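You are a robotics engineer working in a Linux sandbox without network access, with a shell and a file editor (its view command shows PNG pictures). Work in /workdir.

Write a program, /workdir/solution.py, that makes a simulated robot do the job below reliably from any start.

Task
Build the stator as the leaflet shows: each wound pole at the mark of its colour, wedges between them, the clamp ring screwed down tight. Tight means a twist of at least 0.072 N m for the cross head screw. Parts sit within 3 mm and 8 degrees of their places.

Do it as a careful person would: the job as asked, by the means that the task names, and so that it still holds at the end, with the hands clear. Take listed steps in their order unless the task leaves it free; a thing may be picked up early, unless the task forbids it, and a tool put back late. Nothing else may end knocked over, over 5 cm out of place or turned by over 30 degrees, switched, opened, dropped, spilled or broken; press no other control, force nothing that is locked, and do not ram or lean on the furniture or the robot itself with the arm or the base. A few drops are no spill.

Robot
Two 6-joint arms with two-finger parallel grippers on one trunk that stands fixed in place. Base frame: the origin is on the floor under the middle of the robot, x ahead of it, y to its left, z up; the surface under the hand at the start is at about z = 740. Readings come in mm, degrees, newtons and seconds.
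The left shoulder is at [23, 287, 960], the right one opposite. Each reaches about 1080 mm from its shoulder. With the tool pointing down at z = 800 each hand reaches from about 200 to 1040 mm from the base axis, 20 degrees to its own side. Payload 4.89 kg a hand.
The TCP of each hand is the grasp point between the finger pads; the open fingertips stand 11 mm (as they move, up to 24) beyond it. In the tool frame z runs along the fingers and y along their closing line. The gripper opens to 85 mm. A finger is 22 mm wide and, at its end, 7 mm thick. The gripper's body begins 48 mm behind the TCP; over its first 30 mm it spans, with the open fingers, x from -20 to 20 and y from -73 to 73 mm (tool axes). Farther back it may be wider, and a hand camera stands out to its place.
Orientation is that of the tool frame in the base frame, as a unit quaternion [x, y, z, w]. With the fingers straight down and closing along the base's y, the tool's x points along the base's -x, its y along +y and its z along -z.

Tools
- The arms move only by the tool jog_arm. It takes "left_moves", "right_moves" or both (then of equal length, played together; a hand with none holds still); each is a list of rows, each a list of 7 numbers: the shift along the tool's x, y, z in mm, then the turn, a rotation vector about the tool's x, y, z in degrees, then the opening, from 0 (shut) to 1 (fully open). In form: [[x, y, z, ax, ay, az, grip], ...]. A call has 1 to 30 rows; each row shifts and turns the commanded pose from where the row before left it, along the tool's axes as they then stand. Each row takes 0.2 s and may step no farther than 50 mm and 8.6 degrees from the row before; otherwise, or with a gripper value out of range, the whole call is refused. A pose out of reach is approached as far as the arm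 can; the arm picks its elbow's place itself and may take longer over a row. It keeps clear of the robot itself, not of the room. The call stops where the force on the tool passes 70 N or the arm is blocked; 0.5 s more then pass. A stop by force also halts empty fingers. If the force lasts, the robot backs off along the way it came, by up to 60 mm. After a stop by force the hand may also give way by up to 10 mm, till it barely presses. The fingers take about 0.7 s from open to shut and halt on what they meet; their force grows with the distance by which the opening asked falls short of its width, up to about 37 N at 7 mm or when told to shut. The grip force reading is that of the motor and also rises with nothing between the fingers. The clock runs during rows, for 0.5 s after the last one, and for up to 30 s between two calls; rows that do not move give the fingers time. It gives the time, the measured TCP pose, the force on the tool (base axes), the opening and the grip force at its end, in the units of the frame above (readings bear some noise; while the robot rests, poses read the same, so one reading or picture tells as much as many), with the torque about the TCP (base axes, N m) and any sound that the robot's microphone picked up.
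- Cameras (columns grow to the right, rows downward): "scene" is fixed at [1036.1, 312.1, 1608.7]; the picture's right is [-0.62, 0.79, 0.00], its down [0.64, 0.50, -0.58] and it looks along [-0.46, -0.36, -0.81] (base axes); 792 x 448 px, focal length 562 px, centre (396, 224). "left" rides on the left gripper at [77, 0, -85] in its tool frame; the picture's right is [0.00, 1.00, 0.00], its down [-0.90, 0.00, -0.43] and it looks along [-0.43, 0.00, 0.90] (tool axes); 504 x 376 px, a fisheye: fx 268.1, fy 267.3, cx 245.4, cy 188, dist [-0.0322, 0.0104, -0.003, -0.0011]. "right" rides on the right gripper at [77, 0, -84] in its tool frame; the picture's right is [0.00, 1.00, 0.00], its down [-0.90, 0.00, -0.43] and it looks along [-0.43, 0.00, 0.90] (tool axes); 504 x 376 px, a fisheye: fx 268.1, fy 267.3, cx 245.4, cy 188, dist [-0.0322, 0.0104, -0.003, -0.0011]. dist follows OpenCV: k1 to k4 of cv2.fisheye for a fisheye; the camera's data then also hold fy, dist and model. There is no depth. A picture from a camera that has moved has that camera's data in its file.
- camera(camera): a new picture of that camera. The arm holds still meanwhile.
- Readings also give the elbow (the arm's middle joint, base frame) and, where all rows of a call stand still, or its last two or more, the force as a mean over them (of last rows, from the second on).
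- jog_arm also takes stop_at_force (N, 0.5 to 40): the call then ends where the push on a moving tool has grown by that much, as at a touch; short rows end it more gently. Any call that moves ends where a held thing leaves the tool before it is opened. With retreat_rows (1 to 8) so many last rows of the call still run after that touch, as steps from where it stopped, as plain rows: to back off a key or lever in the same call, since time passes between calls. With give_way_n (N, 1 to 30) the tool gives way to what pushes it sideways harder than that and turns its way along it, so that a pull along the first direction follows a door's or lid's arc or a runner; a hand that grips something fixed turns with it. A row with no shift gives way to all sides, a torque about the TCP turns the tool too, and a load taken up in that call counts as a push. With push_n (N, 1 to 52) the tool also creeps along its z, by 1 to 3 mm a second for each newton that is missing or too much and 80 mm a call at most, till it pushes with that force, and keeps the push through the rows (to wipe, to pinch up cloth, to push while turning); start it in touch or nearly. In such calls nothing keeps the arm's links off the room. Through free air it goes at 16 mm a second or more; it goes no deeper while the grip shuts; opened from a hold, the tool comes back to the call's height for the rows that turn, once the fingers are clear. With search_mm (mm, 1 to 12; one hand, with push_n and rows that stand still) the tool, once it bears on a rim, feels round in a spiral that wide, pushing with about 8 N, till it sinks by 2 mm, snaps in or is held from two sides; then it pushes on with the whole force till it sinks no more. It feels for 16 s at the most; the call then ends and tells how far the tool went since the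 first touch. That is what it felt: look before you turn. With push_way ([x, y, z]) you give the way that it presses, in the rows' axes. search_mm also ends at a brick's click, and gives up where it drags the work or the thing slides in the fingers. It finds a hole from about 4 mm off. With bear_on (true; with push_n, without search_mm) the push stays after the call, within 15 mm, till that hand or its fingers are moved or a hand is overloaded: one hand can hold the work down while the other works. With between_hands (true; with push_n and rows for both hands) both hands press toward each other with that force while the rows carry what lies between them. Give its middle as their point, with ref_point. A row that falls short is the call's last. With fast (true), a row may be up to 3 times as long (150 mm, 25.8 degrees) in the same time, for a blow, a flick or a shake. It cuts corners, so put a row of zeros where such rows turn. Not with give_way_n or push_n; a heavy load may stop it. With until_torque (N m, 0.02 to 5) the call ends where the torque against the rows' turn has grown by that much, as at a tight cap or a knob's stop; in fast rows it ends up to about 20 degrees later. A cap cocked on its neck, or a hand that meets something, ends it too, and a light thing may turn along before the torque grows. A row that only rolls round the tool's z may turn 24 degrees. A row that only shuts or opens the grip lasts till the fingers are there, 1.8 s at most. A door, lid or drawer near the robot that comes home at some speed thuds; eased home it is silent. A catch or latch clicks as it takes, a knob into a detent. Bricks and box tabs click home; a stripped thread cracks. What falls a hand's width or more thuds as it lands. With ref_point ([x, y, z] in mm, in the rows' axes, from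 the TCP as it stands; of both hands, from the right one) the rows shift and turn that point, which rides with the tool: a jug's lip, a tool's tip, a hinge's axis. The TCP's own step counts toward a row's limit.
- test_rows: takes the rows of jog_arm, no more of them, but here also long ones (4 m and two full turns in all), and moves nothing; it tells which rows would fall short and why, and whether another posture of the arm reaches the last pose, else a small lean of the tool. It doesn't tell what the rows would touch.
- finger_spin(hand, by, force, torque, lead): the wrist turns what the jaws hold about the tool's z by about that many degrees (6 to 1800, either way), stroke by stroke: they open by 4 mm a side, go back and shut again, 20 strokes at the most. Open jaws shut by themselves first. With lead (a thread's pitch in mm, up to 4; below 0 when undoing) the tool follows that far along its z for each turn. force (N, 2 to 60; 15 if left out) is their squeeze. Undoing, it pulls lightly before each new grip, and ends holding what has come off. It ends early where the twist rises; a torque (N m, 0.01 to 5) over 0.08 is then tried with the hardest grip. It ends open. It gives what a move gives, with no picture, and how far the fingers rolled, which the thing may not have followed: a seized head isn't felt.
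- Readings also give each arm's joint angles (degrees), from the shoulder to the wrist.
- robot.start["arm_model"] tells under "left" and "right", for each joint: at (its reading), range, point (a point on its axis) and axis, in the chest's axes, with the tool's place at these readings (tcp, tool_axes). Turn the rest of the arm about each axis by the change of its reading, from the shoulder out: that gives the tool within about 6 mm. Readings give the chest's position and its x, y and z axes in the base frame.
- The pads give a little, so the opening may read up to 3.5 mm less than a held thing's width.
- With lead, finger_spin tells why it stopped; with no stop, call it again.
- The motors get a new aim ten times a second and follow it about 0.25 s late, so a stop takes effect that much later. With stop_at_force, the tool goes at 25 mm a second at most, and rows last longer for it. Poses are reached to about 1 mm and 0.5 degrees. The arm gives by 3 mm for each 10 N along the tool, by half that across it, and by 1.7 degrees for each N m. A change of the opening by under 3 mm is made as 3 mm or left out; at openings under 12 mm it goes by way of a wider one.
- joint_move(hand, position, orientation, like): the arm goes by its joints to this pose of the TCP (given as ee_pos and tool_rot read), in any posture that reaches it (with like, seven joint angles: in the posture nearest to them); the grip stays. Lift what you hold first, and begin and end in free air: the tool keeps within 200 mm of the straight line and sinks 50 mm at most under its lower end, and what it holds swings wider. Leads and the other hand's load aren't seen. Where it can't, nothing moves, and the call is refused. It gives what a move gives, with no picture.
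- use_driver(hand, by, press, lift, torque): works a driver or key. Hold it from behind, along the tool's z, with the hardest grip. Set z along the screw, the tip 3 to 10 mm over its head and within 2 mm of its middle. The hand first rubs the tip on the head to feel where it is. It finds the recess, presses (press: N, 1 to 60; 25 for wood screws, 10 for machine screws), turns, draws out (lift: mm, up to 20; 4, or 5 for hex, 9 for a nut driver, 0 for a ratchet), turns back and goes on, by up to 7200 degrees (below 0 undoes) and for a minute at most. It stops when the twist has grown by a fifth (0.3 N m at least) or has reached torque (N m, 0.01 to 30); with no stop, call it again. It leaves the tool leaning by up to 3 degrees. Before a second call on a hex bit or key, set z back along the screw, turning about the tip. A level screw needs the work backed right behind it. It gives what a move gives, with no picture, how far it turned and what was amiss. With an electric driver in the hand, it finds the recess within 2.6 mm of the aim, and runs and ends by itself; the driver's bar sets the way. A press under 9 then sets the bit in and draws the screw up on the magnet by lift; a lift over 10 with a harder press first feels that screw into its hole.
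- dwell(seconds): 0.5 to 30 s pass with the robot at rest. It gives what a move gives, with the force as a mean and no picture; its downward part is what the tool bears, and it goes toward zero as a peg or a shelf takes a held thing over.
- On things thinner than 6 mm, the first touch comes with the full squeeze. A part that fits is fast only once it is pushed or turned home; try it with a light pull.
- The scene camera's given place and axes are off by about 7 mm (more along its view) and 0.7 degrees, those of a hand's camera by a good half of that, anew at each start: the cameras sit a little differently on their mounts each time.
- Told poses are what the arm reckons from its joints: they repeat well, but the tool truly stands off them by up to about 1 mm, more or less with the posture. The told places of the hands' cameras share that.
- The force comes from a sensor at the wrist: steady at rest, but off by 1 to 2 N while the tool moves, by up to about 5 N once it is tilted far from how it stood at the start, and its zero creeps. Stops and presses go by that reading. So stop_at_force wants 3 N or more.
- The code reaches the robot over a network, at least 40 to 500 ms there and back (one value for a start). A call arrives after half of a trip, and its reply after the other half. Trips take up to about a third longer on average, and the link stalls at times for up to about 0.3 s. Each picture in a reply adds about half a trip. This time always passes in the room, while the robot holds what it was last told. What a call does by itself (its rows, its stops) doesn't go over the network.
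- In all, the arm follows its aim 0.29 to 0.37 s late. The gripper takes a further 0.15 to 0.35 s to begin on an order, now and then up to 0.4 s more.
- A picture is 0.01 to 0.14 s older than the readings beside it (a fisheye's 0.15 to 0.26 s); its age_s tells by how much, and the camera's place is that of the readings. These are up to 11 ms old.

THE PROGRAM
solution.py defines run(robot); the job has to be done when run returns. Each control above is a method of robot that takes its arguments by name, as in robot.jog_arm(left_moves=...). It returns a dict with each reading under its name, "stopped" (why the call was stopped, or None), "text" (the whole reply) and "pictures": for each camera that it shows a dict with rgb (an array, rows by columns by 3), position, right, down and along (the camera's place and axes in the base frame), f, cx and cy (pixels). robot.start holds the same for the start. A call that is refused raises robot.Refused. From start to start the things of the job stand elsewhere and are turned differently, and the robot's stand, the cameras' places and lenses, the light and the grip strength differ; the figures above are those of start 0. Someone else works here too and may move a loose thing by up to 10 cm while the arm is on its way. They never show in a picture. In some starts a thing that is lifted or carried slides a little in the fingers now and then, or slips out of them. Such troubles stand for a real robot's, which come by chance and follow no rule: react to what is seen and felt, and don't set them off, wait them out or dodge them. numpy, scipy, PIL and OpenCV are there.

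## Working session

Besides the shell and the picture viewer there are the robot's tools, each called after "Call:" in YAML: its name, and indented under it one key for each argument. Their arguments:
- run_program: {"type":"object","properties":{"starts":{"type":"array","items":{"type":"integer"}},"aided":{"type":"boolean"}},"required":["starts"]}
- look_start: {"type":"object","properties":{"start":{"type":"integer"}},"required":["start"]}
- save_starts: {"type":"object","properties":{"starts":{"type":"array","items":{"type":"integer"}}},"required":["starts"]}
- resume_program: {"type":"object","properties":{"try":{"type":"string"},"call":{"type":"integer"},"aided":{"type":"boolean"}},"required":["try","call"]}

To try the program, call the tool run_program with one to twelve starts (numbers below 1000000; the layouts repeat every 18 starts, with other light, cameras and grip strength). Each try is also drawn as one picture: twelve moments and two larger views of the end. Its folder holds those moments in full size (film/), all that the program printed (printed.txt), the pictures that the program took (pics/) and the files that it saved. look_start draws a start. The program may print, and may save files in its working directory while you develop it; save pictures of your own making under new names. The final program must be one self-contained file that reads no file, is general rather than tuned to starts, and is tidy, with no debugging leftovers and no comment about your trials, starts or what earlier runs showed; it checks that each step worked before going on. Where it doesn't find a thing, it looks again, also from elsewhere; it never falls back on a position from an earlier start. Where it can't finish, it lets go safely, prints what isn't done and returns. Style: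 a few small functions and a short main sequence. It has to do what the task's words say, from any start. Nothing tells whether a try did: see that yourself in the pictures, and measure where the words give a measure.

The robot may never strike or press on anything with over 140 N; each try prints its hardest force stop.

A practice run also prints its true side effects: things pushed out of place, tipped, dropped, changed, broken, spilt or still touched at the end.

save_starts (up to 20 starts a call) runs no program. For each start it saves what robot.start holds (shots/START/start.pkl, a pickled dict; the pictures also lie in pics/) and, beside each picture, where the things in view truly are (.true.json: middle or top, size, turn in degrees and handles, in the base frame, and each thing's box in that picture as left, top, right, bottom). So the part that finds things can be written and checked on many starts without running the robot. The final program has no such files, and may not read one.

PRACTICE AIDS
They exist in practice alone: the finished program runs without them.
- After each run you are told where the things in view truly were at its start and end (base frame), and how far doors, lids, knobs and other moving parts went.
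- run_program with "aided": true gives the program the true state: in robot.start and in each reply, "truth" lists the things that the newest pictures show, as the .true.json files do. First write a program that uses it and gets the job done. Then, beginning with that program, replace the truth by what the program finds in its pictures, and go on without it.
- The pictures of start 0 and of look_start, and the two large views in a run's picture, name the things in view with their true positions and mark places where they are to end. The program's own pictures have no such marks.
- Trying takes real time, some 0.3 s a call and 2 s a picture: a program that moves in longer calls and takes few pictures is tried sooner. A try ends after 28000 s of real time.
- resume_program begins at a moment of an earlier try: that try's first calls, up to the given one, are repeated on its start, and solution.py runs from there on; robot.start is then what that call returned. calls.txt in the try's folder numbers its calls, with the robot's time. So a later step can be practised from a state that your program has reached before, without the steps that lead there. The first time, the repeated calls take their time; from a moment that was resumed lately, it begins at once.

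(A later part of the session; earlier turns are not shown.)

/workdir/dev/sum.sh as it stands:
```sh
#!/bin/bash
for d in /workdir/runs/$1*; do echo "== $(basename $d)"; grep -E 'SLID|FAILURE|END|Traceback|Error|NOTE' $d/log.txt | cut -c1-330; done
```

Call:
run_program:
  starts: [2,14,9,13,6,15]
  aided: true

```text
start 2: the program ran to its end; ended at 2363 s after 1276 calls; force stops 0; side effects: none; picture: runs/028_start2/film.png
truly, at the start (base frame, mm): insulating disc middle [995.0, 73.0, 749.0], turned -117.0 degrees; red wound pole middle [735.0, -21.0, 768.0], turned -5.0 degrees; yellow wound pole middle [680.0, 73.0, 768.0], turned -144.0 degrees; blue wound pole middle [816.0, 243.0, 768.0], turned 13.0 degrees; red wound pole middle [838.0, 116.0, 768.0], turned -21.0 degrees; yellow wound pole middle [783.0, 95.0, 768.0], turned 3.0 degrees; blue wound pole middle [706.0, 145.0, 768.0], turned -1.0 degrees; slot wedge middle [744.0, -250.0, 771.0], turned 0.0 degrees; slot wedge middle [744.0, -300.0, 771.0], turned 0.0 degrees; slot wedge middle [744.0, -350.0, 771.0], turned 0.0 degrees; slot wedge middle [794.0, -250.0, 771.0], turned 0.0 degrees; slot wedge middle [794.0, -300.0, 771.0], turned 0.0 degrees; slot wedge middle [794.0, -350.0, 771.0], turned 0.0 degrees; clamp ring middle [950.0, -318.0, 745.0], turned -39.0 degrees; cross head screw middle [675.0, -280.0, 753.0], turned -90.0 degrees; cross head screw middle [675.0, -316.0, 753.0], turned -90.0 degrees
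truly, at the end (base frame, mm): insulating disc middle [866.0, -90.0, 757.0], turned -142.0 degrees; red wound pole middle [865.0, -133.0, 778.0], turned -90.0 degrees; yellow wound pole middle [828.0, -69.0, 778.0], turned 150.0 degrees; blue wound pole middle [902.0, -70.0, 778.0], turned 31.0 degrees; red wound pole middle [865.0, -48.0, 778.0], turned 90.0 degrees; yellow wound pole middle [902.0, -112.0, 778.0], turned -30.0 degrees; blue wound pole middle [828.0, -112.0, 778.0], turned -150.0 degrees; slot wedge middle [843.0, -51.0, 777.0], turned 120.0 degrees; slot wedge middle [820.0, -91.0, 777.0], turned 180.0 degrees; slot wedge middle [909.0, -91.0, 777.0], turned 0.0 degrees; slot wedge middle [887.0, -128.0, 777.0], turned -59.0 degrees; slot wedge middle [843.0, -128.0, 777.0], turned -120.0 degrees; slot wedge middle [888.0, -53.0, 777.0], turned 61.0 degrees; clamp ring middle [860.0, -82.0, 793.0], turned 30.0 degrees; cross head screw middle [827.0, -25.0, 789.0], turned -166.0 degrees; cross head screw middle [941.0, -90.0, 789.0], turned -114.0 degrees
The stator is built and its screws are tight.

start 14: the program ran to its end; ended at 2166 s after 1063 calls; force stops 0; side effects: none; picture: runs/028_start14/film.png
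truly, at the start (base frame, mm): insulating disc middle [905.0, -214.0, 749.0], turned 87.0 degrees; red wound pole middle [792.0, -36.0, 768.0], turned -102.0 degrees; yellow wound pole middle [854.0, 13.0, 768.0], turned -100.0 degrees; blue wound pole middle [1051.0, -140.0, 768.0], turned -76.0 degrees; red wound pole middle [741.0, 56.0, 768.0], turned -94.0 degrees; yellow wound pole middle [861.0, -77.0, 768.0], turned -119.0 degrees; blue wound pole middle [995.0, 29.0, 768.0], turned -112.0 degrees; slot wedge middle [550.0, -44.0, 771.0], turned -90.0 degrees; slot wedge middle [500.0, -44.0, 771.0], turned -90.0 degrees; slot wedge middle [450.0, -44.0, 771.0], turned -90.0 degrees; slot wedge middle [550.0, -94.0, 771.0], turned -90.0 degrees; slot wedge middle [500.0, -94.0, 771.0], turned -90.0 degrees; slot wedge middle [450.0, -94.0, 771.0], turned -90.0 degrees; clamp ring middle [502.0, -243.0, 745.0], turned -128.0 degrees; cross head screw middle [556.0, 25.0, 753.0], turned -180.0 degrees; cross head screw middle [520.0, 25.0, 753.0], turned -180.0 degrees
truly, at the end (base frame, mm): insulating disc middle [711.0, -165.0, 757.0], turned 87.0 degrees; red wound pole middle [753.0, -165.0, 778.0], turned 0.0 degrees; yellow wound pole middle [731.0, -128.0, 778.0], turned 60.0 degrees; blue wound pole middle [689.0, -128.0, 778.0], turned 120.0 degrees; red wound pole middle [668.0, -165.0, 778.0], turned 180.0 degrees; yellow wound pole middle [689.0, -202.0, 778.0], turned -120.0 degrees; blue wound pole middle [731.0, -202.0, 778.0], turned -61.0 degrees; slot wedge middle [672.0, -187.0, 777.0], turned -151.0 degrees; slot wedge middle [748.0, -142.0, 777.0], turned 30.0 degrees; slot wedge middle [671.0, -143.0, 777.0], turned 149.0 degrees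; slot wedge middle [710.0, -209.0, 777.0], turned -89.0 degrees; slot wedge middle [748.0, -187.0, 777.0], turned -31.0 degrees; slot wedge middle [709.0, -120.0, 777.0], turned 90.0 degrees; clamp ring middle [711.0, -173.0, 793.0], turned -180.0 degrees
Looking again: the red pole slipped out of the fingers.
Looking again: no hand can take the blue pole where it is needed.
Looking again: the blue pole slipped out of the fingers.
Looking again: the driver does not go in.
Stopped, as the driver does not go in. Not done: screwing the ring down.

start 9: the program ran to its end; ended at 2365 s after 1291 calls; force stops 0; side effects: none; picture: runs/028_start9/film.png
truly, at the start (base frame, mm): insulating disc middle [941.0, 81.0, 749.0], turned -81.0 degrees; red wound pole middle [710.0, 2.0, 768.0], turned -28.0 degrees; yellow wound pole middle [697.0, 119.0, 768.0], turned 31.0 degrees; blue wound pole middle [815.0, 110.0, 768.0], turned -9.0 degrees; red wound pole middle [846.0, 42.0, 768.0], turned 8.0 degrees; yellow wound pole middle [692.0, 62.0, 768.0], turned 0.0 degrees; blue wound pole middle [843.0, 256.0, 768.0], turned -6.0 degrees; slot wedge middle [745.0, -250.0, 771.0], turned 0.0 degrees; slot wedge middle [745.0, -300.0, 771.0], turned 0.0 degrees; slot wedge middle [745.0, -350.0, 771.0], turned 0.0 degrees; slot wedge middle [795.0, -250.0, 771.0], turned 0.0 degrees; slot wedge middle [795.0, -300.0, 771.0], turned 0.0 degrees; slot wedge middle [795.0, -350.0, 771.0], turned 0.0 degrees; clamp ring middle [940.0, -287.0, 745.0], turned -28.0 degrees; cross head screw middle [675.0, -244.0, 753.0], turned -90.0 degrees; cross head screw middle [675.0, -280.0, 753.0], turned -90.0 degrees
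truly, at the end (base frame, mm): insulating disc middle [865.0, -90.0, 757.0], turned -111.0 degrees; red wound pole middle [865.0, -132.0, 778.0], turned -90.0 degrees; yellow wound pole middle [828.0, -69.0, 778.0], turned 150.0 degrees; blue wound pole middle [828.0, -111.0, 778.0], turned -150.0 degrees; red wound pole middle [865.0, -47.0, 778.0], turned 90.0 degrees; yellow wound pole middle [901.0, -111.0, 778.0], turned -29.0 degrees; blue wound pole middle [902.0, -69.0, 778.0], turned 30.0 degrees; slot wedge middle [887.0, -129.0, 777.0], turned -61.0 degrees; slot wedge middle [843.0, -52.0, 777.0], turned 122.0 degrees; slot wedge middle [887.0, -52.0, 777.0], turned 60.0 degrees; slot wedge middle [843.0, -128.0, 777.0], turned -121.0 degrees; slot wedge middle [821.0, -90.0, 777.0], turned -180.0 degrees; slot wedge middle [908.0, -90.0, 777.0], turned -2.0 degrees; clamp ring middle [860.0, -82.0, 793.0], turned 30.0 degrees; cross head screw middle [827.0, -24.0, 789.0], turned -109.0 degrees; cross head screw middle [941.0, -90.0, 789.0], turned -99.0 degrees
Looking again: the yellow pole is not where it was.
Looking again: the blue pole slipped out of the fingers.
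The stator is built and its screws are tight.

start 13: the program ran to its end; ended at 1898 s after 1002 calls; force stops 0; side effects: none; picture: runs/028_start13/film.png
truly, at the start (base frame, mm): insulating disc middle [837.0, -196.0, 749.0], turned -156.0 degrees; red wound pole middle [701.0, 44.0, 768.0], turned -85.0 degrees; yellow wound pole middle [810.0, -72.0, 768.0], turned -97.0 degrees; blue wound pole middle [942.0, -73.0, 768.0], turned -70.0 degrees; red wound pole middle [693.0, 98.0, 768.0], turned -78.0 degrees; yellow wound pole middle [885.0, -78.0, 768.0], turned -79.0 degrees; blue wound pole middle [861.0, -7.0, 768.0], turned -130.0 degrees; slot wedge middle [500.0, 6.0, 771.0], turned -90.0 degrees; slot wedge middle [450.0, 6.0, 771.0], turned -90.0 degrees; slot wedge middle [400.0, 6.0, 771.0], turned -90.0 degrees; slot wedge middle [500.0, -44.0, 771.0], turned -90.0 degrees; slot wedge middle [450.0, -44.0, 771.0], turned -90.0 degrees; slot wedge middle [400.0, -44.0, 771.0], turned -90.0 degrees; clamp ring middle [456.0, -197.0, 745.0], turned -110.0 degrees; cross head screw middle [506.0, 75.0, 753.0], turned -180.0 degrees; cross head screw middle [470.0, 75.0, 753.0], turned -180.0 degrees
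truly, at the end (base frame, mm): insulating disc middle [660.0, -115.0, 757.0], turned -155.0 degrees; red wound pole middle [618.0, -115.0, 778.0], turned -180.0 degrees; yellow wound pole middle [639.0, -151.0, 778.0], turned -120.0 degrees; blue wound pole middle [682.0, -152.0, 778.0], turned -59.0 degrees; red wound pole middle [703.0, -115.0, 778.0], turned 0.0 degrees; yellow wound pole middle [682.0, -78.0, 778.0], turned 60.0 degrees; blue wound pole middle [639.0, -78.0, 778.0], turned 121.0 degrees; slot wedge middle [661.0, -71.0, 777.0], turned 90.0 degrees; slot wedge middle [623.0, -136.0, 777.0], turned -150.0 degrees; slot wedge middle [622.0, -92.0, 777.0], turned 150.0 degrees; slot wedge middle [698.0, -93.0, 777.0], turned 29.0 degrees; slot wedge middle [699.0, -137.0, 777.0], turned -30.0 degrees; slot wedge middle [661.0, -159.0, 777.0], turned -90.0 degrees; clamp ring middle [669.0, -110.0, 793.0], turned -60.0 degrees; cross head screw middle [660.0, -191.0, 794.0], turned 151.0 degrees
Looking again: the red pole does not go in.
Looking again: the blue pole slipped out of the fingers.
Looking again: the driver is not where it was.
Looking again: the driver is not where it was.
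Looking again: the driver is not where it was.
Looking again: the driver is not where it was.
Looking again: the driver is not where it was.
Looking again: the driver is not where it was.
Looking again: the driver is not where it was.
Looking again: the driver is not where it was.
Looking again: the driver is not where it was.
Looking again: the driver is not where it was.
Looking again: the driver is not where it was.
Looking again: the driver is not where it was.
Looking again: the driver is not where it was.
Looking again: the driver is not where it was.
Looking again: the driver is not where it was.
Looking again: the driver is not where it was.
Looking again: the driver is not where it was.
Looking again: the driver is not where it was.
Looking again: the driver is not where it was.
Stopped, as too many tries failed. Not done: screwing the ring down.

start 6: the program ran to its end; ended at 2734 s after 1325 calls; force stops 0; side effects: none; picture: runs/028_start6/film.png
truly, at the start (base frame, mm): insulating disc middle [926.0, 73.0, 749.0], turned 135.0 degrees; red wound pole middle [703.0, -10.0, 768.0], turned 17.0 degrees; yellow wound pole middle [802.0, 149.0, 768.0], turned -11.0 degrees; blue wound pole middle [824.0, 250.0, 768.0], turned -1.0 degrees; red wound pole middle [792.0, 59.0, 768.0], turned 5.0 degrees; yellow wound pole middle [733.0, 68.0, 768.0], turned 56.0 degrees; blue wound pole middle [738.0, 219.0, 768.0], turned 7.0 degrees; slot wedge middle [744.0, -250.0, 771.0], turned 0.0 degrees; slot wedge middle [744.0, -300.0, 771.0], turned 0.0 degrees; slot wedge middle [744.0, -350.0, 771.0], turned 0.0 degrees; slot wedge middle [794.0, -250.0, 771.0], turned 0.0 degrees; slot wedge middle [794.0, -300.0, 771.0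], turned 0.0 degrees; slot wedge middle [794.0, -350.0, 771.0], turned 0.0 degrees; clamp ring middle [942.0, -299.0, 745.0], turned -24.0 degrees; cross head screw middle [675.0, -244.0, 753.0], turned -90.0 degrees; cross head screw middle [675.0, -280.0, 753.0], turned -90.0 degrees
truly, at the end (base frame, mm): insulating disc middle [865.0, -90.0, 757.0], turned 105.0 degrees; red wound pole middle [865.0, -49.0, 778.0], turned 90.0 degrees; yellow wound pole middle [901.0, -111.0, 778.0], turned -30.0 degrees; blue wound pole middle [828.0, -112.0, 778.0], turned -150.0 degrees; red wound pole middle [865.0, -132.0, 778.0], turned -90.0 degrees; yellow wound pole middle [828.0, -69.0, 778.0], turned 150.0 degrees; blue wound pole middle [902.0, -69.0, 778.0], turned 30.0 degrees; slot wedge middle [909.0, -91.0, 777.0], turned 0.0 degrees; slot wedge middle [887.0, -52.0, 777.0], turned 60.0 degrees; slot wedge middle [842.0, -52.0, 777.0], turned 119.0 degrees; slot wedge middle [843.0, -129.0, 777.0], turned -121.0 degrees; slot wedge middle [821.0, -90.0, 777.0], turned 180.0 degrees; slot wedge middle [887.0, -128.0, 777.0], turned -60.0 degrees; clamp ring middle [860.0, -83.0, 793.0], turned 30.0 degrees; cross head screw middle [827.0, -25.0, 789.0], turned -109.0 degrees; cross head screw middle [941.0, -90.0, 789.0], turned -129.0 degrees
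Looking again: the fingers did not get round the disc.
Looking again: the blue pole slipped out of the fingers.
Looking again: the blue pole does not go in.
The stator is built and its screws are tight.

start 15: the program ran to its end; ended at 1915 s after 1008 calls; force stops 0; side effects: none; picture: runs/028_start15/film.png
truly, at the start (base frame, mm): insulating disc middle [833.0, -225.0, 749.0], turned 164.0 degrees; red wound pole middle [817.0, -115.0, 768.0], turned -18.0 degrees; yellow wound pole middle [873.0, -123.0, 768.0], turned -105.0 degrees; blue wound pole middle [949.0, -128.0, 768.0], turned -137.0 degrees; red wound pole middle [806.0, -33.0, 768.0], turned -67.0 degrees; yellow wound pole middle [844.0, 37.0, 768.0], turned -20.0 degrees; blue wound pole middle [994.0, -58.0, 768.0], turned -92.0 degrees; slot wedge middle [500.0, -44.0, 771.0], turned -90.0 degrees; slot wedge middle [450.0, -44.0, 771.0], turned -90.0 degrees; slot wedge middle [400.0, -44.0, 771.0], turned -90.0 degrees; slot wedge middle [500.0, -94.0, 771.0], turned -90.0 degrees; slot wedge middle [450.0, -94.0, 771.0], turned -90.0 degrees; slot wedge middle [400.0, -94.0, 771.0], turned -90.0 degrees; clamp ring middle [452.0, -231.0, 745.0], turned -161.0 degrees; cross head screw middle [506.0, 25.0, 753.0], turned -180.0 degrees; cross head screw middle [470.0, 25.0, 753.0], turned -180.0 degrees
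truly, at the end (base frame, mm): insulating disc middle [660.0, -165.0, 757.0], turned 164.0 degrees; red wound pole middle [702.0, -165.0, 778.0], turned 0.0 degrees; yellow wound pole middle [640.0, -201.0, 778.0], turned -121.0 degrees; blue wound pole middle [681.0, -202.0, 778.0], turned -60.0 degrees; red wound pole middle [618.0, -164.0, 778.0], turned -180.0 degrees; yellow wound pole middle [681.0, -128.0, 778.0], turned 60.0 degrees; blue wound pole middle [639.0, -128.0, 778.0], turned 120.0 degrees; slot wedge middle [698.0, -188.0, 777.0], turned -30.0 degrees; slot wedge middle [622.0, -142.0, 777.0], turned 149.0 degrees; slot wedge middle [698.0, -142.0, 777.0], turned 30.0 degrees; slot wedge middle [660.0, -209.0, 777.0], turned -91.0 degrees; slot wedge middle [622.0, -187.0, 777.0], turned -150.0 degrees; slot wedge middle [660.0, -120.0, 777.0], turned 90.0 degrees; clamp ring middle [660.0, -174.0, 793.0], turned -180.0 degrees
Looking again: the driver does not go in.
The stator is built and its screws are tight.
```

```bash
cd /workdir/dev; ./sum.sh 028 | uniq -f3 | cut -c1-230 | grep -v 'driver is not where' | head -90
```

```text
== 028_start13
[73 152s] SLID red pole set_in/jog tool [-0.1, -0.0, 2.7] base [0.1, 0.1, -2.7] tilt 1 -> 1 at [617.0, -113.0, 819.0] w 12.1
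[86 170s] NOTE seen slid red pole [0.1, -1.6, -3.3, 0.3, -0.0, 0.0]
[133 236s] FAILURE the red pole does not go in
[188 359s] SLID red pole travel/jog tool [-0.3, 0.0, 2.5] base [-0.0, 0.2, -2.5] tilt 1 -> 0 at [703.0, -114.0, 847.0] w 12.1
[276 508s] SLID blue pole travel/jog tool [-6.5, -61.5, 63.6] base [78.6, -27.0, -31.0] tilt 1 -> 0 at [719.0, 73.0, 768.0] w 0.0
[276 508s] FAILURE the blue pole slipped out of the fingers
[1002 1898s] FAILURE too many tries failed
[1002 1898s] END 324 MB
== 028_start14
[84 198s] FAILURE the red pole slipped out of the fingers
[131 318s] SLID yellow pole travel/jog tool [0.5, -0.4, 3.1] base [0.6, 0.0, -3.1] tilt 1 -> 0 at [689.0, -201.0, 846.0] w 12.0
[183 428s] FAILURE no hand can take the blue pole where it is needed
[208 484s] SLID blue pole travel/jog tool [29.5, 29.0, 30.4] base [12.7, 27.2, -41.6] tilt 0 -> 90 at [911.0, -205.0, 757.0] w 0.0
[208 484s] FAILURE the blue pole slipped out of the fingers
[253 596s] SLID blue pole travel/jog tool [-0.3, -0.9, 2.7] base [0.7, -0.7, -2.7] tilt 1 -> 0 at [691.0, -127.0, 847.0] w 12.0
[342 756s] NOTE seen slid wedge [-0.2, 0.2, -3.3, -2.0, -0.0, -0.0]
[390 844s] SLID wedge travel/jog tool [0.6, 0.0, 2.7] base [0.3, -0.6, -2.7] tilt 0 -> 0 at [749.0, -142.0, 845.0] w 14.0
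[391 844s] NOTE seen slid wedge [0.9, -1.0, -2.4, -1.2, -0.0, -0.0]
[994 2060s] FAILURE the driver does not go in
[1063 2165s] END 324 MB
== 028_start15
[346 658s] NOTE seen slid clamp ring [1.2, 2.1, 3.4, -1.0, -0.6, -0.0]
[757 1438s] FAILURE the driver does not go in
[1008 1915s] END 324 MB
== 028_start2
[1276 2362s] END 324 MB
== 028_start6
[66 172s] FAILURE the fingers did not get round the disc
[185 445s] SLID yellow pole lower/jog tool [1.7, 0.1, 2.7] base [-0.6, -0.8, -3.0] tilt 0 -> 0 at [901.0, -112.0, 778.0] w 11.9
[203 478s] SLID blue pole travel/jog tool [65.9, 32.8, 87.1] base [-64.7, -14.7, -92.8] tilt 2 -> 90 at [712.0, 101.0, 756.0] w 0.0
[203 478s] FAILURE the blue pole slipped out of the fingers
[314 708s] FAILURE the blue pole does not go in
[317 714s] NOTE seen slid blue pole [-1.8, -3.3, -2.0, 0.5, -0.0, 0.0]
[424 943s] NOTE seen slid wedge [-0.3, -2.8, -3.3, 0.3, -0.0, -0.0]
[515 1123s] SLID clamp ring travel/jog tool [2.1, -0.2, 4.5] base [0.1, -1.3, -4.8] tilt 1 -> 4 at [861.0, -83.0, 828.0] w 13.0
[1325 2734s] END 324 MB
== 028_start9
[158 312s] FAILURE the yellow pole is not where it was
[207 419s] SLID yellow pole travel/jog tool [1.3, 0.8, 2.9] base [1.2, 0.9, -2.9] tilt 1 -> 1 at [824.0, -62.0, 846.0] w 11.9
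[247 486s] SLID blue pole travel/jog tool [54.1, 16.9, 87.5] base [-47.5, -1.3, -92.8] tilt 0 -> 90 at [773.0, 19.0, 756.0] w 0.0
[247 486s] FAILURE the blue pole slipped out of the fingers
[505 940s] SLID clamp ring travel/jog tool [-0.2, -0.3, 3.2] base [0.5, -0.6, -3.1] tilt 3 -> 5 at [940.0, -288.0, 827.0] w 13.3
[1291 2365s] END 323 MB
```

```bash
cd /workdir/runs; awk '/STATE red pole/{f=1} f' 028_start13/log.txt | sed -n 1,70p | cut -c1-215 | grep -vE 'settle|set_in/jog'
```

```text
[58 131s] STATE red pole
[58 131s] PLAN red pole [691.0, 102.0, 740.0] ('right', 0, [619.0, -115.0, 750.0], [30.0, 708.0, 810.0, 0.0, 0.0, 162.0])
[58 131s] PLAN red pole [691.0, 102.0, 740.0] ('right', 0, [619.0, -115.0, 750.0], [30.0, 708.0, 810.0, 0.0, 0.0, 162.0])
[59 133s]   mv fingers/jog r 1  [650.5, -98.7, 820.3] F [-0.7, -0.4, -0.2] Mz 0.01 w 28.1  
[60 134s]   mv travel/jog r 1  [650.8, -98.9, 860.4] F [-0.1, -0.1, 0.5] Mz 0.0 w 28.1  
[61 136s]   mv travel/jog r 10  [690.5, 103.3, 859.5] F [-0.4, -0.1, -0.2] Mz 0.0 w 28.1  
[62 136s] FIT approach/locate red pole pic [14] 0.19->0.54 d [1.5, -2.5, 0.0, 0.0, 0.0, -0.4] at [692.6, 99.8, 740.0] -78 | true red wound d[0.1, -0.5, -1.5] yaw -78.0 tilt 0 z [740.0, 797.0]
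[62 136s] PLAN red pole [693.0, 100.0, 740.0] ('right', 0, [619.0, -115.0, 750.0], [30.0, 708.0, 810.0, 0.0, 0.0, 162.0])
[63 138s]   mv take/jog r 1  [693.4, 99.2, 835.8] F [-0.2, 0.1, 0.3] Mz 0.01 w 28.1  
[64 141s]   mv take/jog r 9 {'stop_at_force': 5} [691.6, 100.1, 810.7] F [-0.3, 0.2, 0.1] Mz 0.02 w 28.1  
[68 145s]   mv fingers/jog r 1  [692.9, 99.5, 810.0] F [-0.2, 0.0, -0.2] Mz 0.03 w 12.1  
[69 146s]   mv take/jog r 3  [692.9, 99.3, 834.8] F [-0.2, -0.3, -1.5] Mz 0.0 w 12.1  
[70 148s]   mv travel/jog r 2  [692.7, 99.2, 889.9] F [-1.0, 0.1, -2.3] Mz 0.01 w 12.1  
[71 151s]   mv travel/jog r 13  [619.2, -114.8, 890.2] F [-0.1, 0.3, -1.8] Mz 0.01 w 12.1  
[72 151s] FIT see_held/see_held red pole pic [15] 0.44->0.55 d [-1.6, 0.4, 0.0, -0.0, -0.0, -0.0] at [618.9, -115.9, 820.2] -180 | true red wound d[0.5, 1.1, -3.7] yaw -180.0 tilt 1 z [817.0, 875.0]
[72 151s] FIT see_held/see_held red pole pic [15] 0.52->0.59 d [0.0, 0.0, -2.7, -0.0, -0.0, -0.0] at [618.9, -114.3, 817.5] -180 | true red wound d[0.5, -0.6, -1.0] yaw -180.0 tilt 1 z [817.0, 875.0]
[72 151s] FIT see_held/see_held red pole pic [15] 0.52->0.59 d [-0.1, 0.0, -2.5, -0.0, -0.0, -0.0] at [618.9, -114.5, 817.7] -180 | true red wound d[0.5, -0.4, -1.2] yaw -180.0 tilt 1 z [817.0, 875.0]
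[72 151s] FIT set_in/seeming_shift jig pic [15] 0.64->0.65 d [-0.1, 0.3, 0.0, 0.0, 0.0, 0.0] at [659.6, -114.3, 740.0] 0 | true insulatin d[0.4, -0.7, -11.0] yaw -155.0 tilt 0 z [748.0, 766.0]
[75 157s]   mv lower/jog r 24 {'stop_at_force': 4} [619.3, -114.1, 839.7] F [-0.6, -1.1, -2.5] Mz 0.03 w 12.1 stopped in row 14 (right hand): the force on the tool changed by as much as was asked; the commanded pose
[77 159s] FIT see_held/see_held red pole pic [16] 0.58->0.59 d [0.3, 0.0, 0.0, -0.0, -0.0, 0.0] at [618.1, -114.6, 820.8] -180 | true red wound d[1.0, 0.5, -3.3] yaw -180.0 tilt 0 z [818.0, 875.0]
[77 159s] FIT see_held/see_held red pole pic [16] 0.58->0.60 d [-0.0, -0.0, 0.3, -0.0, -1.4, 0.0] at [618.1, -113.6, 821.1] -180 | true red wound d[1.0, 0.3, -3.6] yaw -180.0 tilt 0 z [818.0, 875.0]
[77 159s] FIT see_held/see_held red pole pic [16] 0.58->0.61 d [0.7, -0.0, -0.9, -0.0, -0.7, 0.0] at [618.1, -113.5, 819.9] -180 | true red wound d[1.1, -0.2, -2.4] yaw -180.0 tilt 0 z [818.0, 875.0]
[77 159s] FIT set_in/seeming_shift jig pic [16] 0.61->0.64 d [-0.1, 0.6, 0.0, 0.0, 0.0, 0.0] at [659.6, -114.0, 740.0] 0 | true insulatin d[0.4, -1.0, -11.0] yaw -155.0 tilt 0 z [748.0, 766.0]
[80 164s]   mv lower/jog r 24 {'stop_at_force': 4} [619.0, -113.0, 853.2] F [0.0, -0.1, -1.7] Mz 0.02 w 12.1 stopped in row 8 (right hand): the force on the tool changed by as much as was asked; the commanded pose n
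[82 165s] FIT see_held/see_held red pole pic [17] 0.57->0.57 d [0.1, -0.1, 0.0, 0.0, -0.0, 0.0] at [618.2, -113.9, 819.9] 180 | true red wound d[1.1, 0.9, -3.4] yaw 180.0 tilt 0 z [817.0, 874.0]
[82 165s] FIT see_held/see_held red pole pic [17] 0.57->0.60 d [0.0, 0.0, -0.6, -0.0, -1.2, 0.0] at [618.2, -112.9, 819.3] 180 | true red wound d[1.1, 0.5, -2.8] yaw 180.0 tilt 0 z [817.0, 874.0]
[82 165s] FIT see_held/see_held red pole pic [17] 0.57->0.61 d [1.6, 0.0, -3.0, -0.0, -0.1, 0.0] at [618.2, -112.2, 816.9] 180 | true red wound d[1.1, -0.7, -0.4] yaw 180.0 tilt 0 z [817.0, 874.0]
[82 165s] FIT set_in/seeming_shift jig pic [17] 0.63->0.65 d [-0.2, 0.4, 0.0, 0.0, 0.0, 0.0] at [659.5, -114.2, 740.0] 0 | true insulatin d[0.5, -0.8, -11.0] yaw -155.0 tilt 0 z [748.0, 766.0]
[84 169s]   mv lower/jog r 24 {'stop_at_force': 4} [620.4, -113.4, 853.2] F [-0.2, 0.3, -1.9] Mz 0.02 w 12.1 stopped in row 8 (right hand): the force on the tool changed by as much as was asked; the commanded pose n
[86 170s] FIT see_held/see_held red pole pic [18] 0.56->0.56 d [-0.1, 0.1, 0.0, 0.0, 0.0, -0.0] at [619.8, -114.5, 820.2] -180 | true red wound d[0.6, 0.5, -3.7] yaw -180.0 tilt 0 z [817.0, 874.0]
[86 170s] FIT see_held/see_held red pole pic [18] 0.56->0.59 d [0.0, 0.0, -0.8, 0.0, -1.0, 0.0] at [619.8, -113.5, 819.4] -180 | true red wound d[0.6, 0.1, -2.9] yaw -180.0 tilt 0 z [817.0, 874.0]
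[86 170s] FIT see_held/see_held red pole pic [18] 0.56->0.60 d [1.8, 0.0, -3.3, 0.0, 0.3, 0.0] at [619.8, -112.8, 816.9] -180 | true red wound d[0.6, -1.3, -0.4] yaw -180.0 tilt 0 z [817.0, 874.0]
[86 170s] NOTE seen slid red pole [0.1, -1.6, -3.3, 0.3, -0.0, 0.0]
[86 170s] FIT set_in/seeming_shift jig pic [18] 0.59->0.65 d [-0.2, 0.7, 0.0, 0.0, 0.0, 0.0] at [659.5, -113.9, 740.0] 0 | true insulatin d[0.5, -1.1, -11.0] yaw -155.0 tilt 0 z [748.0, 766.0]
[88 174s]   mv lower/jog r 24 {'stop_at_force': 4} [618.0, -114.9, 851.0] F [1.0, 0.2, -2.2] Mz 0.01 w 12.1 stopped in row 10 (right hand): the force on the tool changed by as much as was asked; the commanded pose n
[90 176s] FIT see_held/see_held red pole pic [19] 0.59->0.61 d [0.2, 0.2, -0.0, 0.0, 0.0, -0.0] at [617.1, -113.6, 820.0] -180 | true red wound d[1.3, -0.5, -0.5] yaw -180.0 tilt 0 z [821.0, 878.0]
[90 176s] FIT see_held/see_held red pole pic [19] 0.59->0.60 d [0.0, 0.0, 0.4, 0.0, 0.0, -0.0] at [617.1, -113.8, 820.5] -180 | true red wound d[1.3, -0.3, -1.0] yaw -180.0 tilt 0 z [821.0, 878.0]
[90 176s] FIT see_held/see_held red pole pic [19] 0.59->0.60 d [0.1, -0.0, 0.4, -0.0, 0.1, -0.0] at [617.1, -113.9, 820.4] -180 | true red wound d[1.3, -0.3, -0.9] yaw -180.0 tilt 0 z [821.0, 878.0]
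[90 176s] FIT set_in/seeming_shift jig pic [19] 0.62->0.66 d [-0.3, 0.6, 0.0, 0.0, 0.0, 0.0] at [659.4, -114.0, 740.0] 0 | true insulatin d[0.6, -1.0, -11.0] yaw -155.0 tilt 0 z [748.0, 766.0]
[92 180s]   mv lower/jog r 24 {'stop_at_force': 4} [618.5, -114.2, 851.9] F [0.0, -0.3, -2.3] Mz -0.01 w 12.1 stopped in row 10 (right hand): the force on the tool changed by as much as was asked; the commanded pose
[94 182s] FIT see_held/see_held red pole pic [20] 0.58->0.60 d [-0.3, -0.2, 0.0, -0.0, 0.0, -0.0] at [616.8, -113.4, 819.9] -180 | true red wound d[1.3, -0.6, -0.4] yaw -180.0 tilt 0 z [821.0, 878.0]
[94 182s] FIT see_held/see_held red pole pic [20] 0.60->0.61 d [0.0, 0.0, -0.3, -0.0, 0.1, -0.0] at [616.8, -113.2, 819.6] -180 | true red wound d[1.3, -0.9, -0.1] yaw -180.0 tilt 0 z [821.0, 878.0]
[94 182s] FIT see_held/see_held red pole pic [20] 0.60->0.62 d [-1.4, -0.0, 1.5, -0.0, -0.8, -0.0] at [616.8, -113.7, 821.4] -180 | true red wound d[1.3, 0.1, -2.0] yaw -180.0 tilt 0 z [821.0, 878.0]
[94 182s] FIT set_in/seeming_shift jig pic [20] 0.63->0.65 d [-0.2, 0.4, 0.0, 0.0, 0.0, 0.0] at [659.5, -114.2, 740.0] 0 | true insulatin d[0.5, -0.8, -11.0] yaw -155.0 tilt 0 z [748.0, 766.0]
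[96 186s]   mv lower/jog r 24 {'stop_at_force': 4} [620.2, -116.6, 852.7] F [0.0, 0.6, -0.1] Mz 0.01 w 12.1 stopped in row 10 (right hand): the force on the tool changed by as much as was asked; the commanded pose n
[98 188s] FIT see_held/see_held red pole pic [21] 0.59->0.60 d [0.1, 0.2, -0.0, 0.0, -0.0, -0.0] at [619.4, -115.3, 820.0] -180 | true red wound d[1.0, -1.5, -0.5] yaw -180.0 tilt 0 z [820.0, 878.0]
[98 188s] FIT see_held/see_held red pole pic [21] 0.59->0.59 d [-0.0, -0.0, 0.2, -0.0, -0.1, -0.0] at [619.4, -115.3, 820.2] -180 | true red wound d[1.0, -1.4, -0.7] yaw -180.0 tilt 0 z [820.0, 878.0]
[98 188s] FIT see_held/see_held red pole pic [21] 0.59->0.59 d [-0.4, -0.0, 0.7, -0.0, -0.4, -0.0] at [619.4, -115.4, 820.8] -180 | true red wound d[1.0, -1.2, -1.2] yaw -180.0 tilt 0 z [820.0, 878.0]
[98 188s] FIT set_in/seeming_shift jig pic [21] 0.62->0.65 d [-0.3, 0.5, 0.0, 0.0, 0.0, 0.0] at [659.4, -114.1, 740.0] 0 | true insulatin d[0.6, -0.9, -11.0] yaw -155.0 tilt 0 z [748.0, 766.0]
[100 192s]   mv lower/jog r 24 {'stop_at_force': 4} [618.7, -116.0, 853.3] F [1.1, 0.8, -2.2] Mz 0.04 w 12.1 stopped in row 10 (right hand): the force on the tool changed by as much as was asked; the commanded pose 
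```

```bash
cd /workdir/runs; grep -E 'approach/locate driver|locate driver' 028_start1[345]/log.txt 028_start[269]/log.txt | cut -c1-215 | awk -F: 'c[$1]++<5'
```

```text
028_start13/log.txt:[16 22s] FIT sightings/locate driver pic [3, 0] 0.43->0.49 d [-0.8, -1.4, 0.0, 0.0, 0.0, 0.0] at [945.2, -177.4, 746.0] 0 
028_start13/log.txt:[36 65s] FIT sightings/locate driver pic [3, 0] 0.42->0.49 d [-2.3, -1.0, 0.0, 0.0, 0.0, 0.0] at [951.7, -177.0, 746.0] 0 
028_start13/log.txt:[158 280s] FIT sightings/locate driver pic [33, 30] 0.37->0.47 d [-3.6, 0.0, 0.0, 0.0, 0.0, 0.0] at [950.4, -176.0, 746.0] 0 
028_start13/log.txt:[292 537s] FIT sightings/locate driver pic [51, 48] 0.32->0.49 d [-4.0, -1.1, 0.0, 0.0, 0.0, 0.0] at [950.0, -177.1, 746.0] 0 
028_start13/log.txt:[536 931s] FIT approach/locate driver pic [78] 0.43->0.48 d [-1.6, 0.5, 0.0, 0.0, 0.0, 0.0] at [948.4, -176.6, 746.0] 0 
028_start14/log.txt:[16 28s] FIT sightings/locate driver pic [3, 0] 0.46->0.50 d [-1.6, 1.2, 0.0, 0.0, 0.0, 0.0] at [996.4, -230.8, 746.0] 0 
028_start14/log.txt:[35 75s] FIT sightings/locate driver pic [3, 0] 0.27->0.48 d [-6.2, 1.1, 0.0, 0.0, 0.0, 0.0] at [999.8, -226.9, 746.0] 0 
028_start14/log.txt:[100 232s] FIT sightings/locate driver pic [17] 0.41->0.42 d [0.6, -2.3, 0.0, 0.0, 0.0, 0.0] at [1002.6, -230.3, 746.0] 0 
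028_start14/log.txt:[198 457s] FIT sightings/locate driver pic [34, 31] 0.44->0.49 d [-2.0, 0.9, 0.0, 0.0, 0.0, 0.0] at [1000.0, -227.1, 746.0] 0 
028_start14/log.txt:[224 518s] FIT sightings/locate driver pic [41, 38] 0.44->0.50 d [-2.3, 1.0, 0.0, 0.0, 0.0, 0.0] at [999.7, -227.0, 746.0] 0 
028_start15/log.txt:[16 26s] FIT sightings/locate driver pic [3, 1] 0.40->0.49 d [-2.7, 1.4, 0.0, 0.0, 0.0, 0.0] at [947.3, -226.6, 746.0] 0 
028_start15/log.txt:[36 69s] FIT sightings/locate driver pic [3, 1] 0.37->0.49 d [-4.3, 1.1, 0.0, 0.0, 0.0, 0.0] at [949.7, -226.9, 746.0] 0 
028_start15/log.txt:[423 782s] FIT approach/locate driver pic [48] 0.47->0.48 d [1.4, 0.1, 0.0, 0.0, 0.0, 0.0] at [951.0, -226.8, 746.0] 0 | true cross scr d[-6.0, -0.2, -0.5] yaw 161.0 tilt 87 z [745.0, 951.0]
028_start15/log.txt:[798 1506s] FIT sightings/locate driver pic [101, 99] 0.27->0.48 d [1.0, -4.9, 0.0, 0.0, 0.0, 0.0] at [947.0, -224.9, 746.0] 0 
028_start15/log.txt:[798 1506s] FIT sightings/locate driver pic [101, 98] 0.04->0.08 d [-9.6, 7.3, 0.0, 0.0, 0.0, 0.0] at [1096.4, -96.7, 746.0] 0 
028_start2/log.txt:[16 25s] FIT sightings/locate driver pic [0, 3] 0.40->0.52 d [-1.3, -2.8, 0.0, 0.0, 0.0, 0.0] at [928.7, 197.2, 746.0] 0 
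028_start2/log.txt:[36 71s] FIT sightings/locate driver pic [0, 3] 0.32->0.52 d [-2.4, -6.3, 0.0, 0.0, 0.0, 0.0] at [927.6, 197.7, 746.0] 0 
028_start2/log.txt:[485 934s] FIT approach/locate driver pic [58] 0.35->0.63 d [1.9, -1.8, 0.0, 0.0, 0.0, 0.0] at [929.5, 195.9, 746.0] 0 
028_start2/log.txt:[1020 1916s] FIT approach/locate driver pic [127] 0.19->0.47 d [1.9, -7.7, 0.0, 0.0, 0.0, -0.0] at [925.6, 190.2, 746.0] 0 
028_start6/log.txt:[16 27s] FIT sightings/locate driver pic [0, 3] 0.49->0.54 d [0.1, -1.6, 0.0, 0.0, 0.0, 0.0] at [926.1, 198.4, 746.0] 0 
028_start6/log.txt:[36 76s] FIT sightings/locate driver pic [0, 3] 0.39->0.52 d [-1.4, -4.3, 0.0, 0.0, 0.0, 0.0] at [928.6, 199.7, 746.0] 0 
028_start6/log.txt:[84 208s] FIT sightings/locate driver pic [15, 18] 0.38->0.50 d [-2.4, -5.1, 0.0, 0.0, 0.0, 0.0] at [927.6, 198.9, 746.0] 0 
028_start6/log.txt:[219 513s] FIT sightings/locate driver pic [33, 36] 0.43->0.54 d [-1.3, -3.8, 0.0, 0.0, 0.0, 0.0] at [928.7, 200.2, 746.0] 0 
028_start6/log.txt:[338 755s] FIT sightings/locate driver pic [57, 60] 0.39->0.53 d [-1.7, -4.2, 0.0, 0.0, 0.0, 0.0] at [928.3, 199.8, 746.0] 0 
028_start9/log.txt:[16 23s] FIT sightings/locate driver pic [0, 3] 0.52->0.55 d [0.9, -0.6, 0.0, 0.0, 0.0, 0.0] at [922.9, 199.4, 746.0] 0 
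028_start9/log.txt:[36 67s] FIT sightings/locate driver pic [0, 3] 0.28->0.53 d [0.8, -6.7, 0.0, 0.0, 0.0, 0.0] at [926.8, 197.3, 746.0] 0 
028_start9/log.txt:[175 347s] FIT sightings/locate driver pic [27, 30] 0.39->0.55 d [-2.7, -2.9, 0.0, 0.0, 0.0, 0.0] at [927.3, 197.1, 746.0] 0 
028_start9/log.txt:[263 516s] FIT sightings/locate driver pic [42, 45] 0.44->0.54 d [1.1, -1.9, 0.0, 0.0, 0.0, 0.0] at [927.1, 198.1, 746.0] 0 
028_start9/log.txt:[586 1068s] FIT approach/locate driver pic [84] 0.38->0.62 d [1.4, -1.6, 0.0, 0.0, 0.0, 0.0] at [928.6, 196.5, 746.0] 0 
```

```bash
cd /workdir; ls; ls dev dev/src; wc -l dev/src/*; cat dev/build.sh
```

```text
dev
pics
runs
shots
solution.py
start0
dev:
base0.py
base1.py
build.sh
data.py
debug.py
geo.py
inhand.py
lib.py
mont.py
mz.sh
runs.py
show.py
src
sub.py
sum.sh
vis0.py

dev/src:
10_geometry.py
20_shapes.py
30_vision.py
40_arm.py
50_kinds.py
60_bench.py
70_build.py
80_screws.py
90_main.py
   73 dev/src/10_geometry.py
  170 dev/src/20_shapes.py
  186 dev/src/30_vision.py
  192 dev/src/40_arm.py
  118 dev/src/50_kinds.py
  243 dev/src/60_bench.py
  151 dev/src/70_build.py
  132 dev/src/80_screws.py
   32 dev/src/90_main.py
 1297 total
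#!/bin/bash
# build.sh [final | STATEFILE [EXPERIMENT]]
cd /workdir/dev
cat src/*.py > /workdir/solution.py
if [ "$1" != final ]; then
  if [ -n "$1" ]; then sed "s#^_RESUME = None#_RESUME = '$(realpath /workdir/runs/$1)'#" debug.py >> /workdir/solution.py; else cat debug.py >> /workdir/solution.py; fi
  [ -n "$2" ] && cat "$2" >> /workdir/solution.py
fi
python3 -c "import sys; sys.path.insert(0,'/workdir'); sys.dont_write_bytecode=True; import solution; print('ok')"
```

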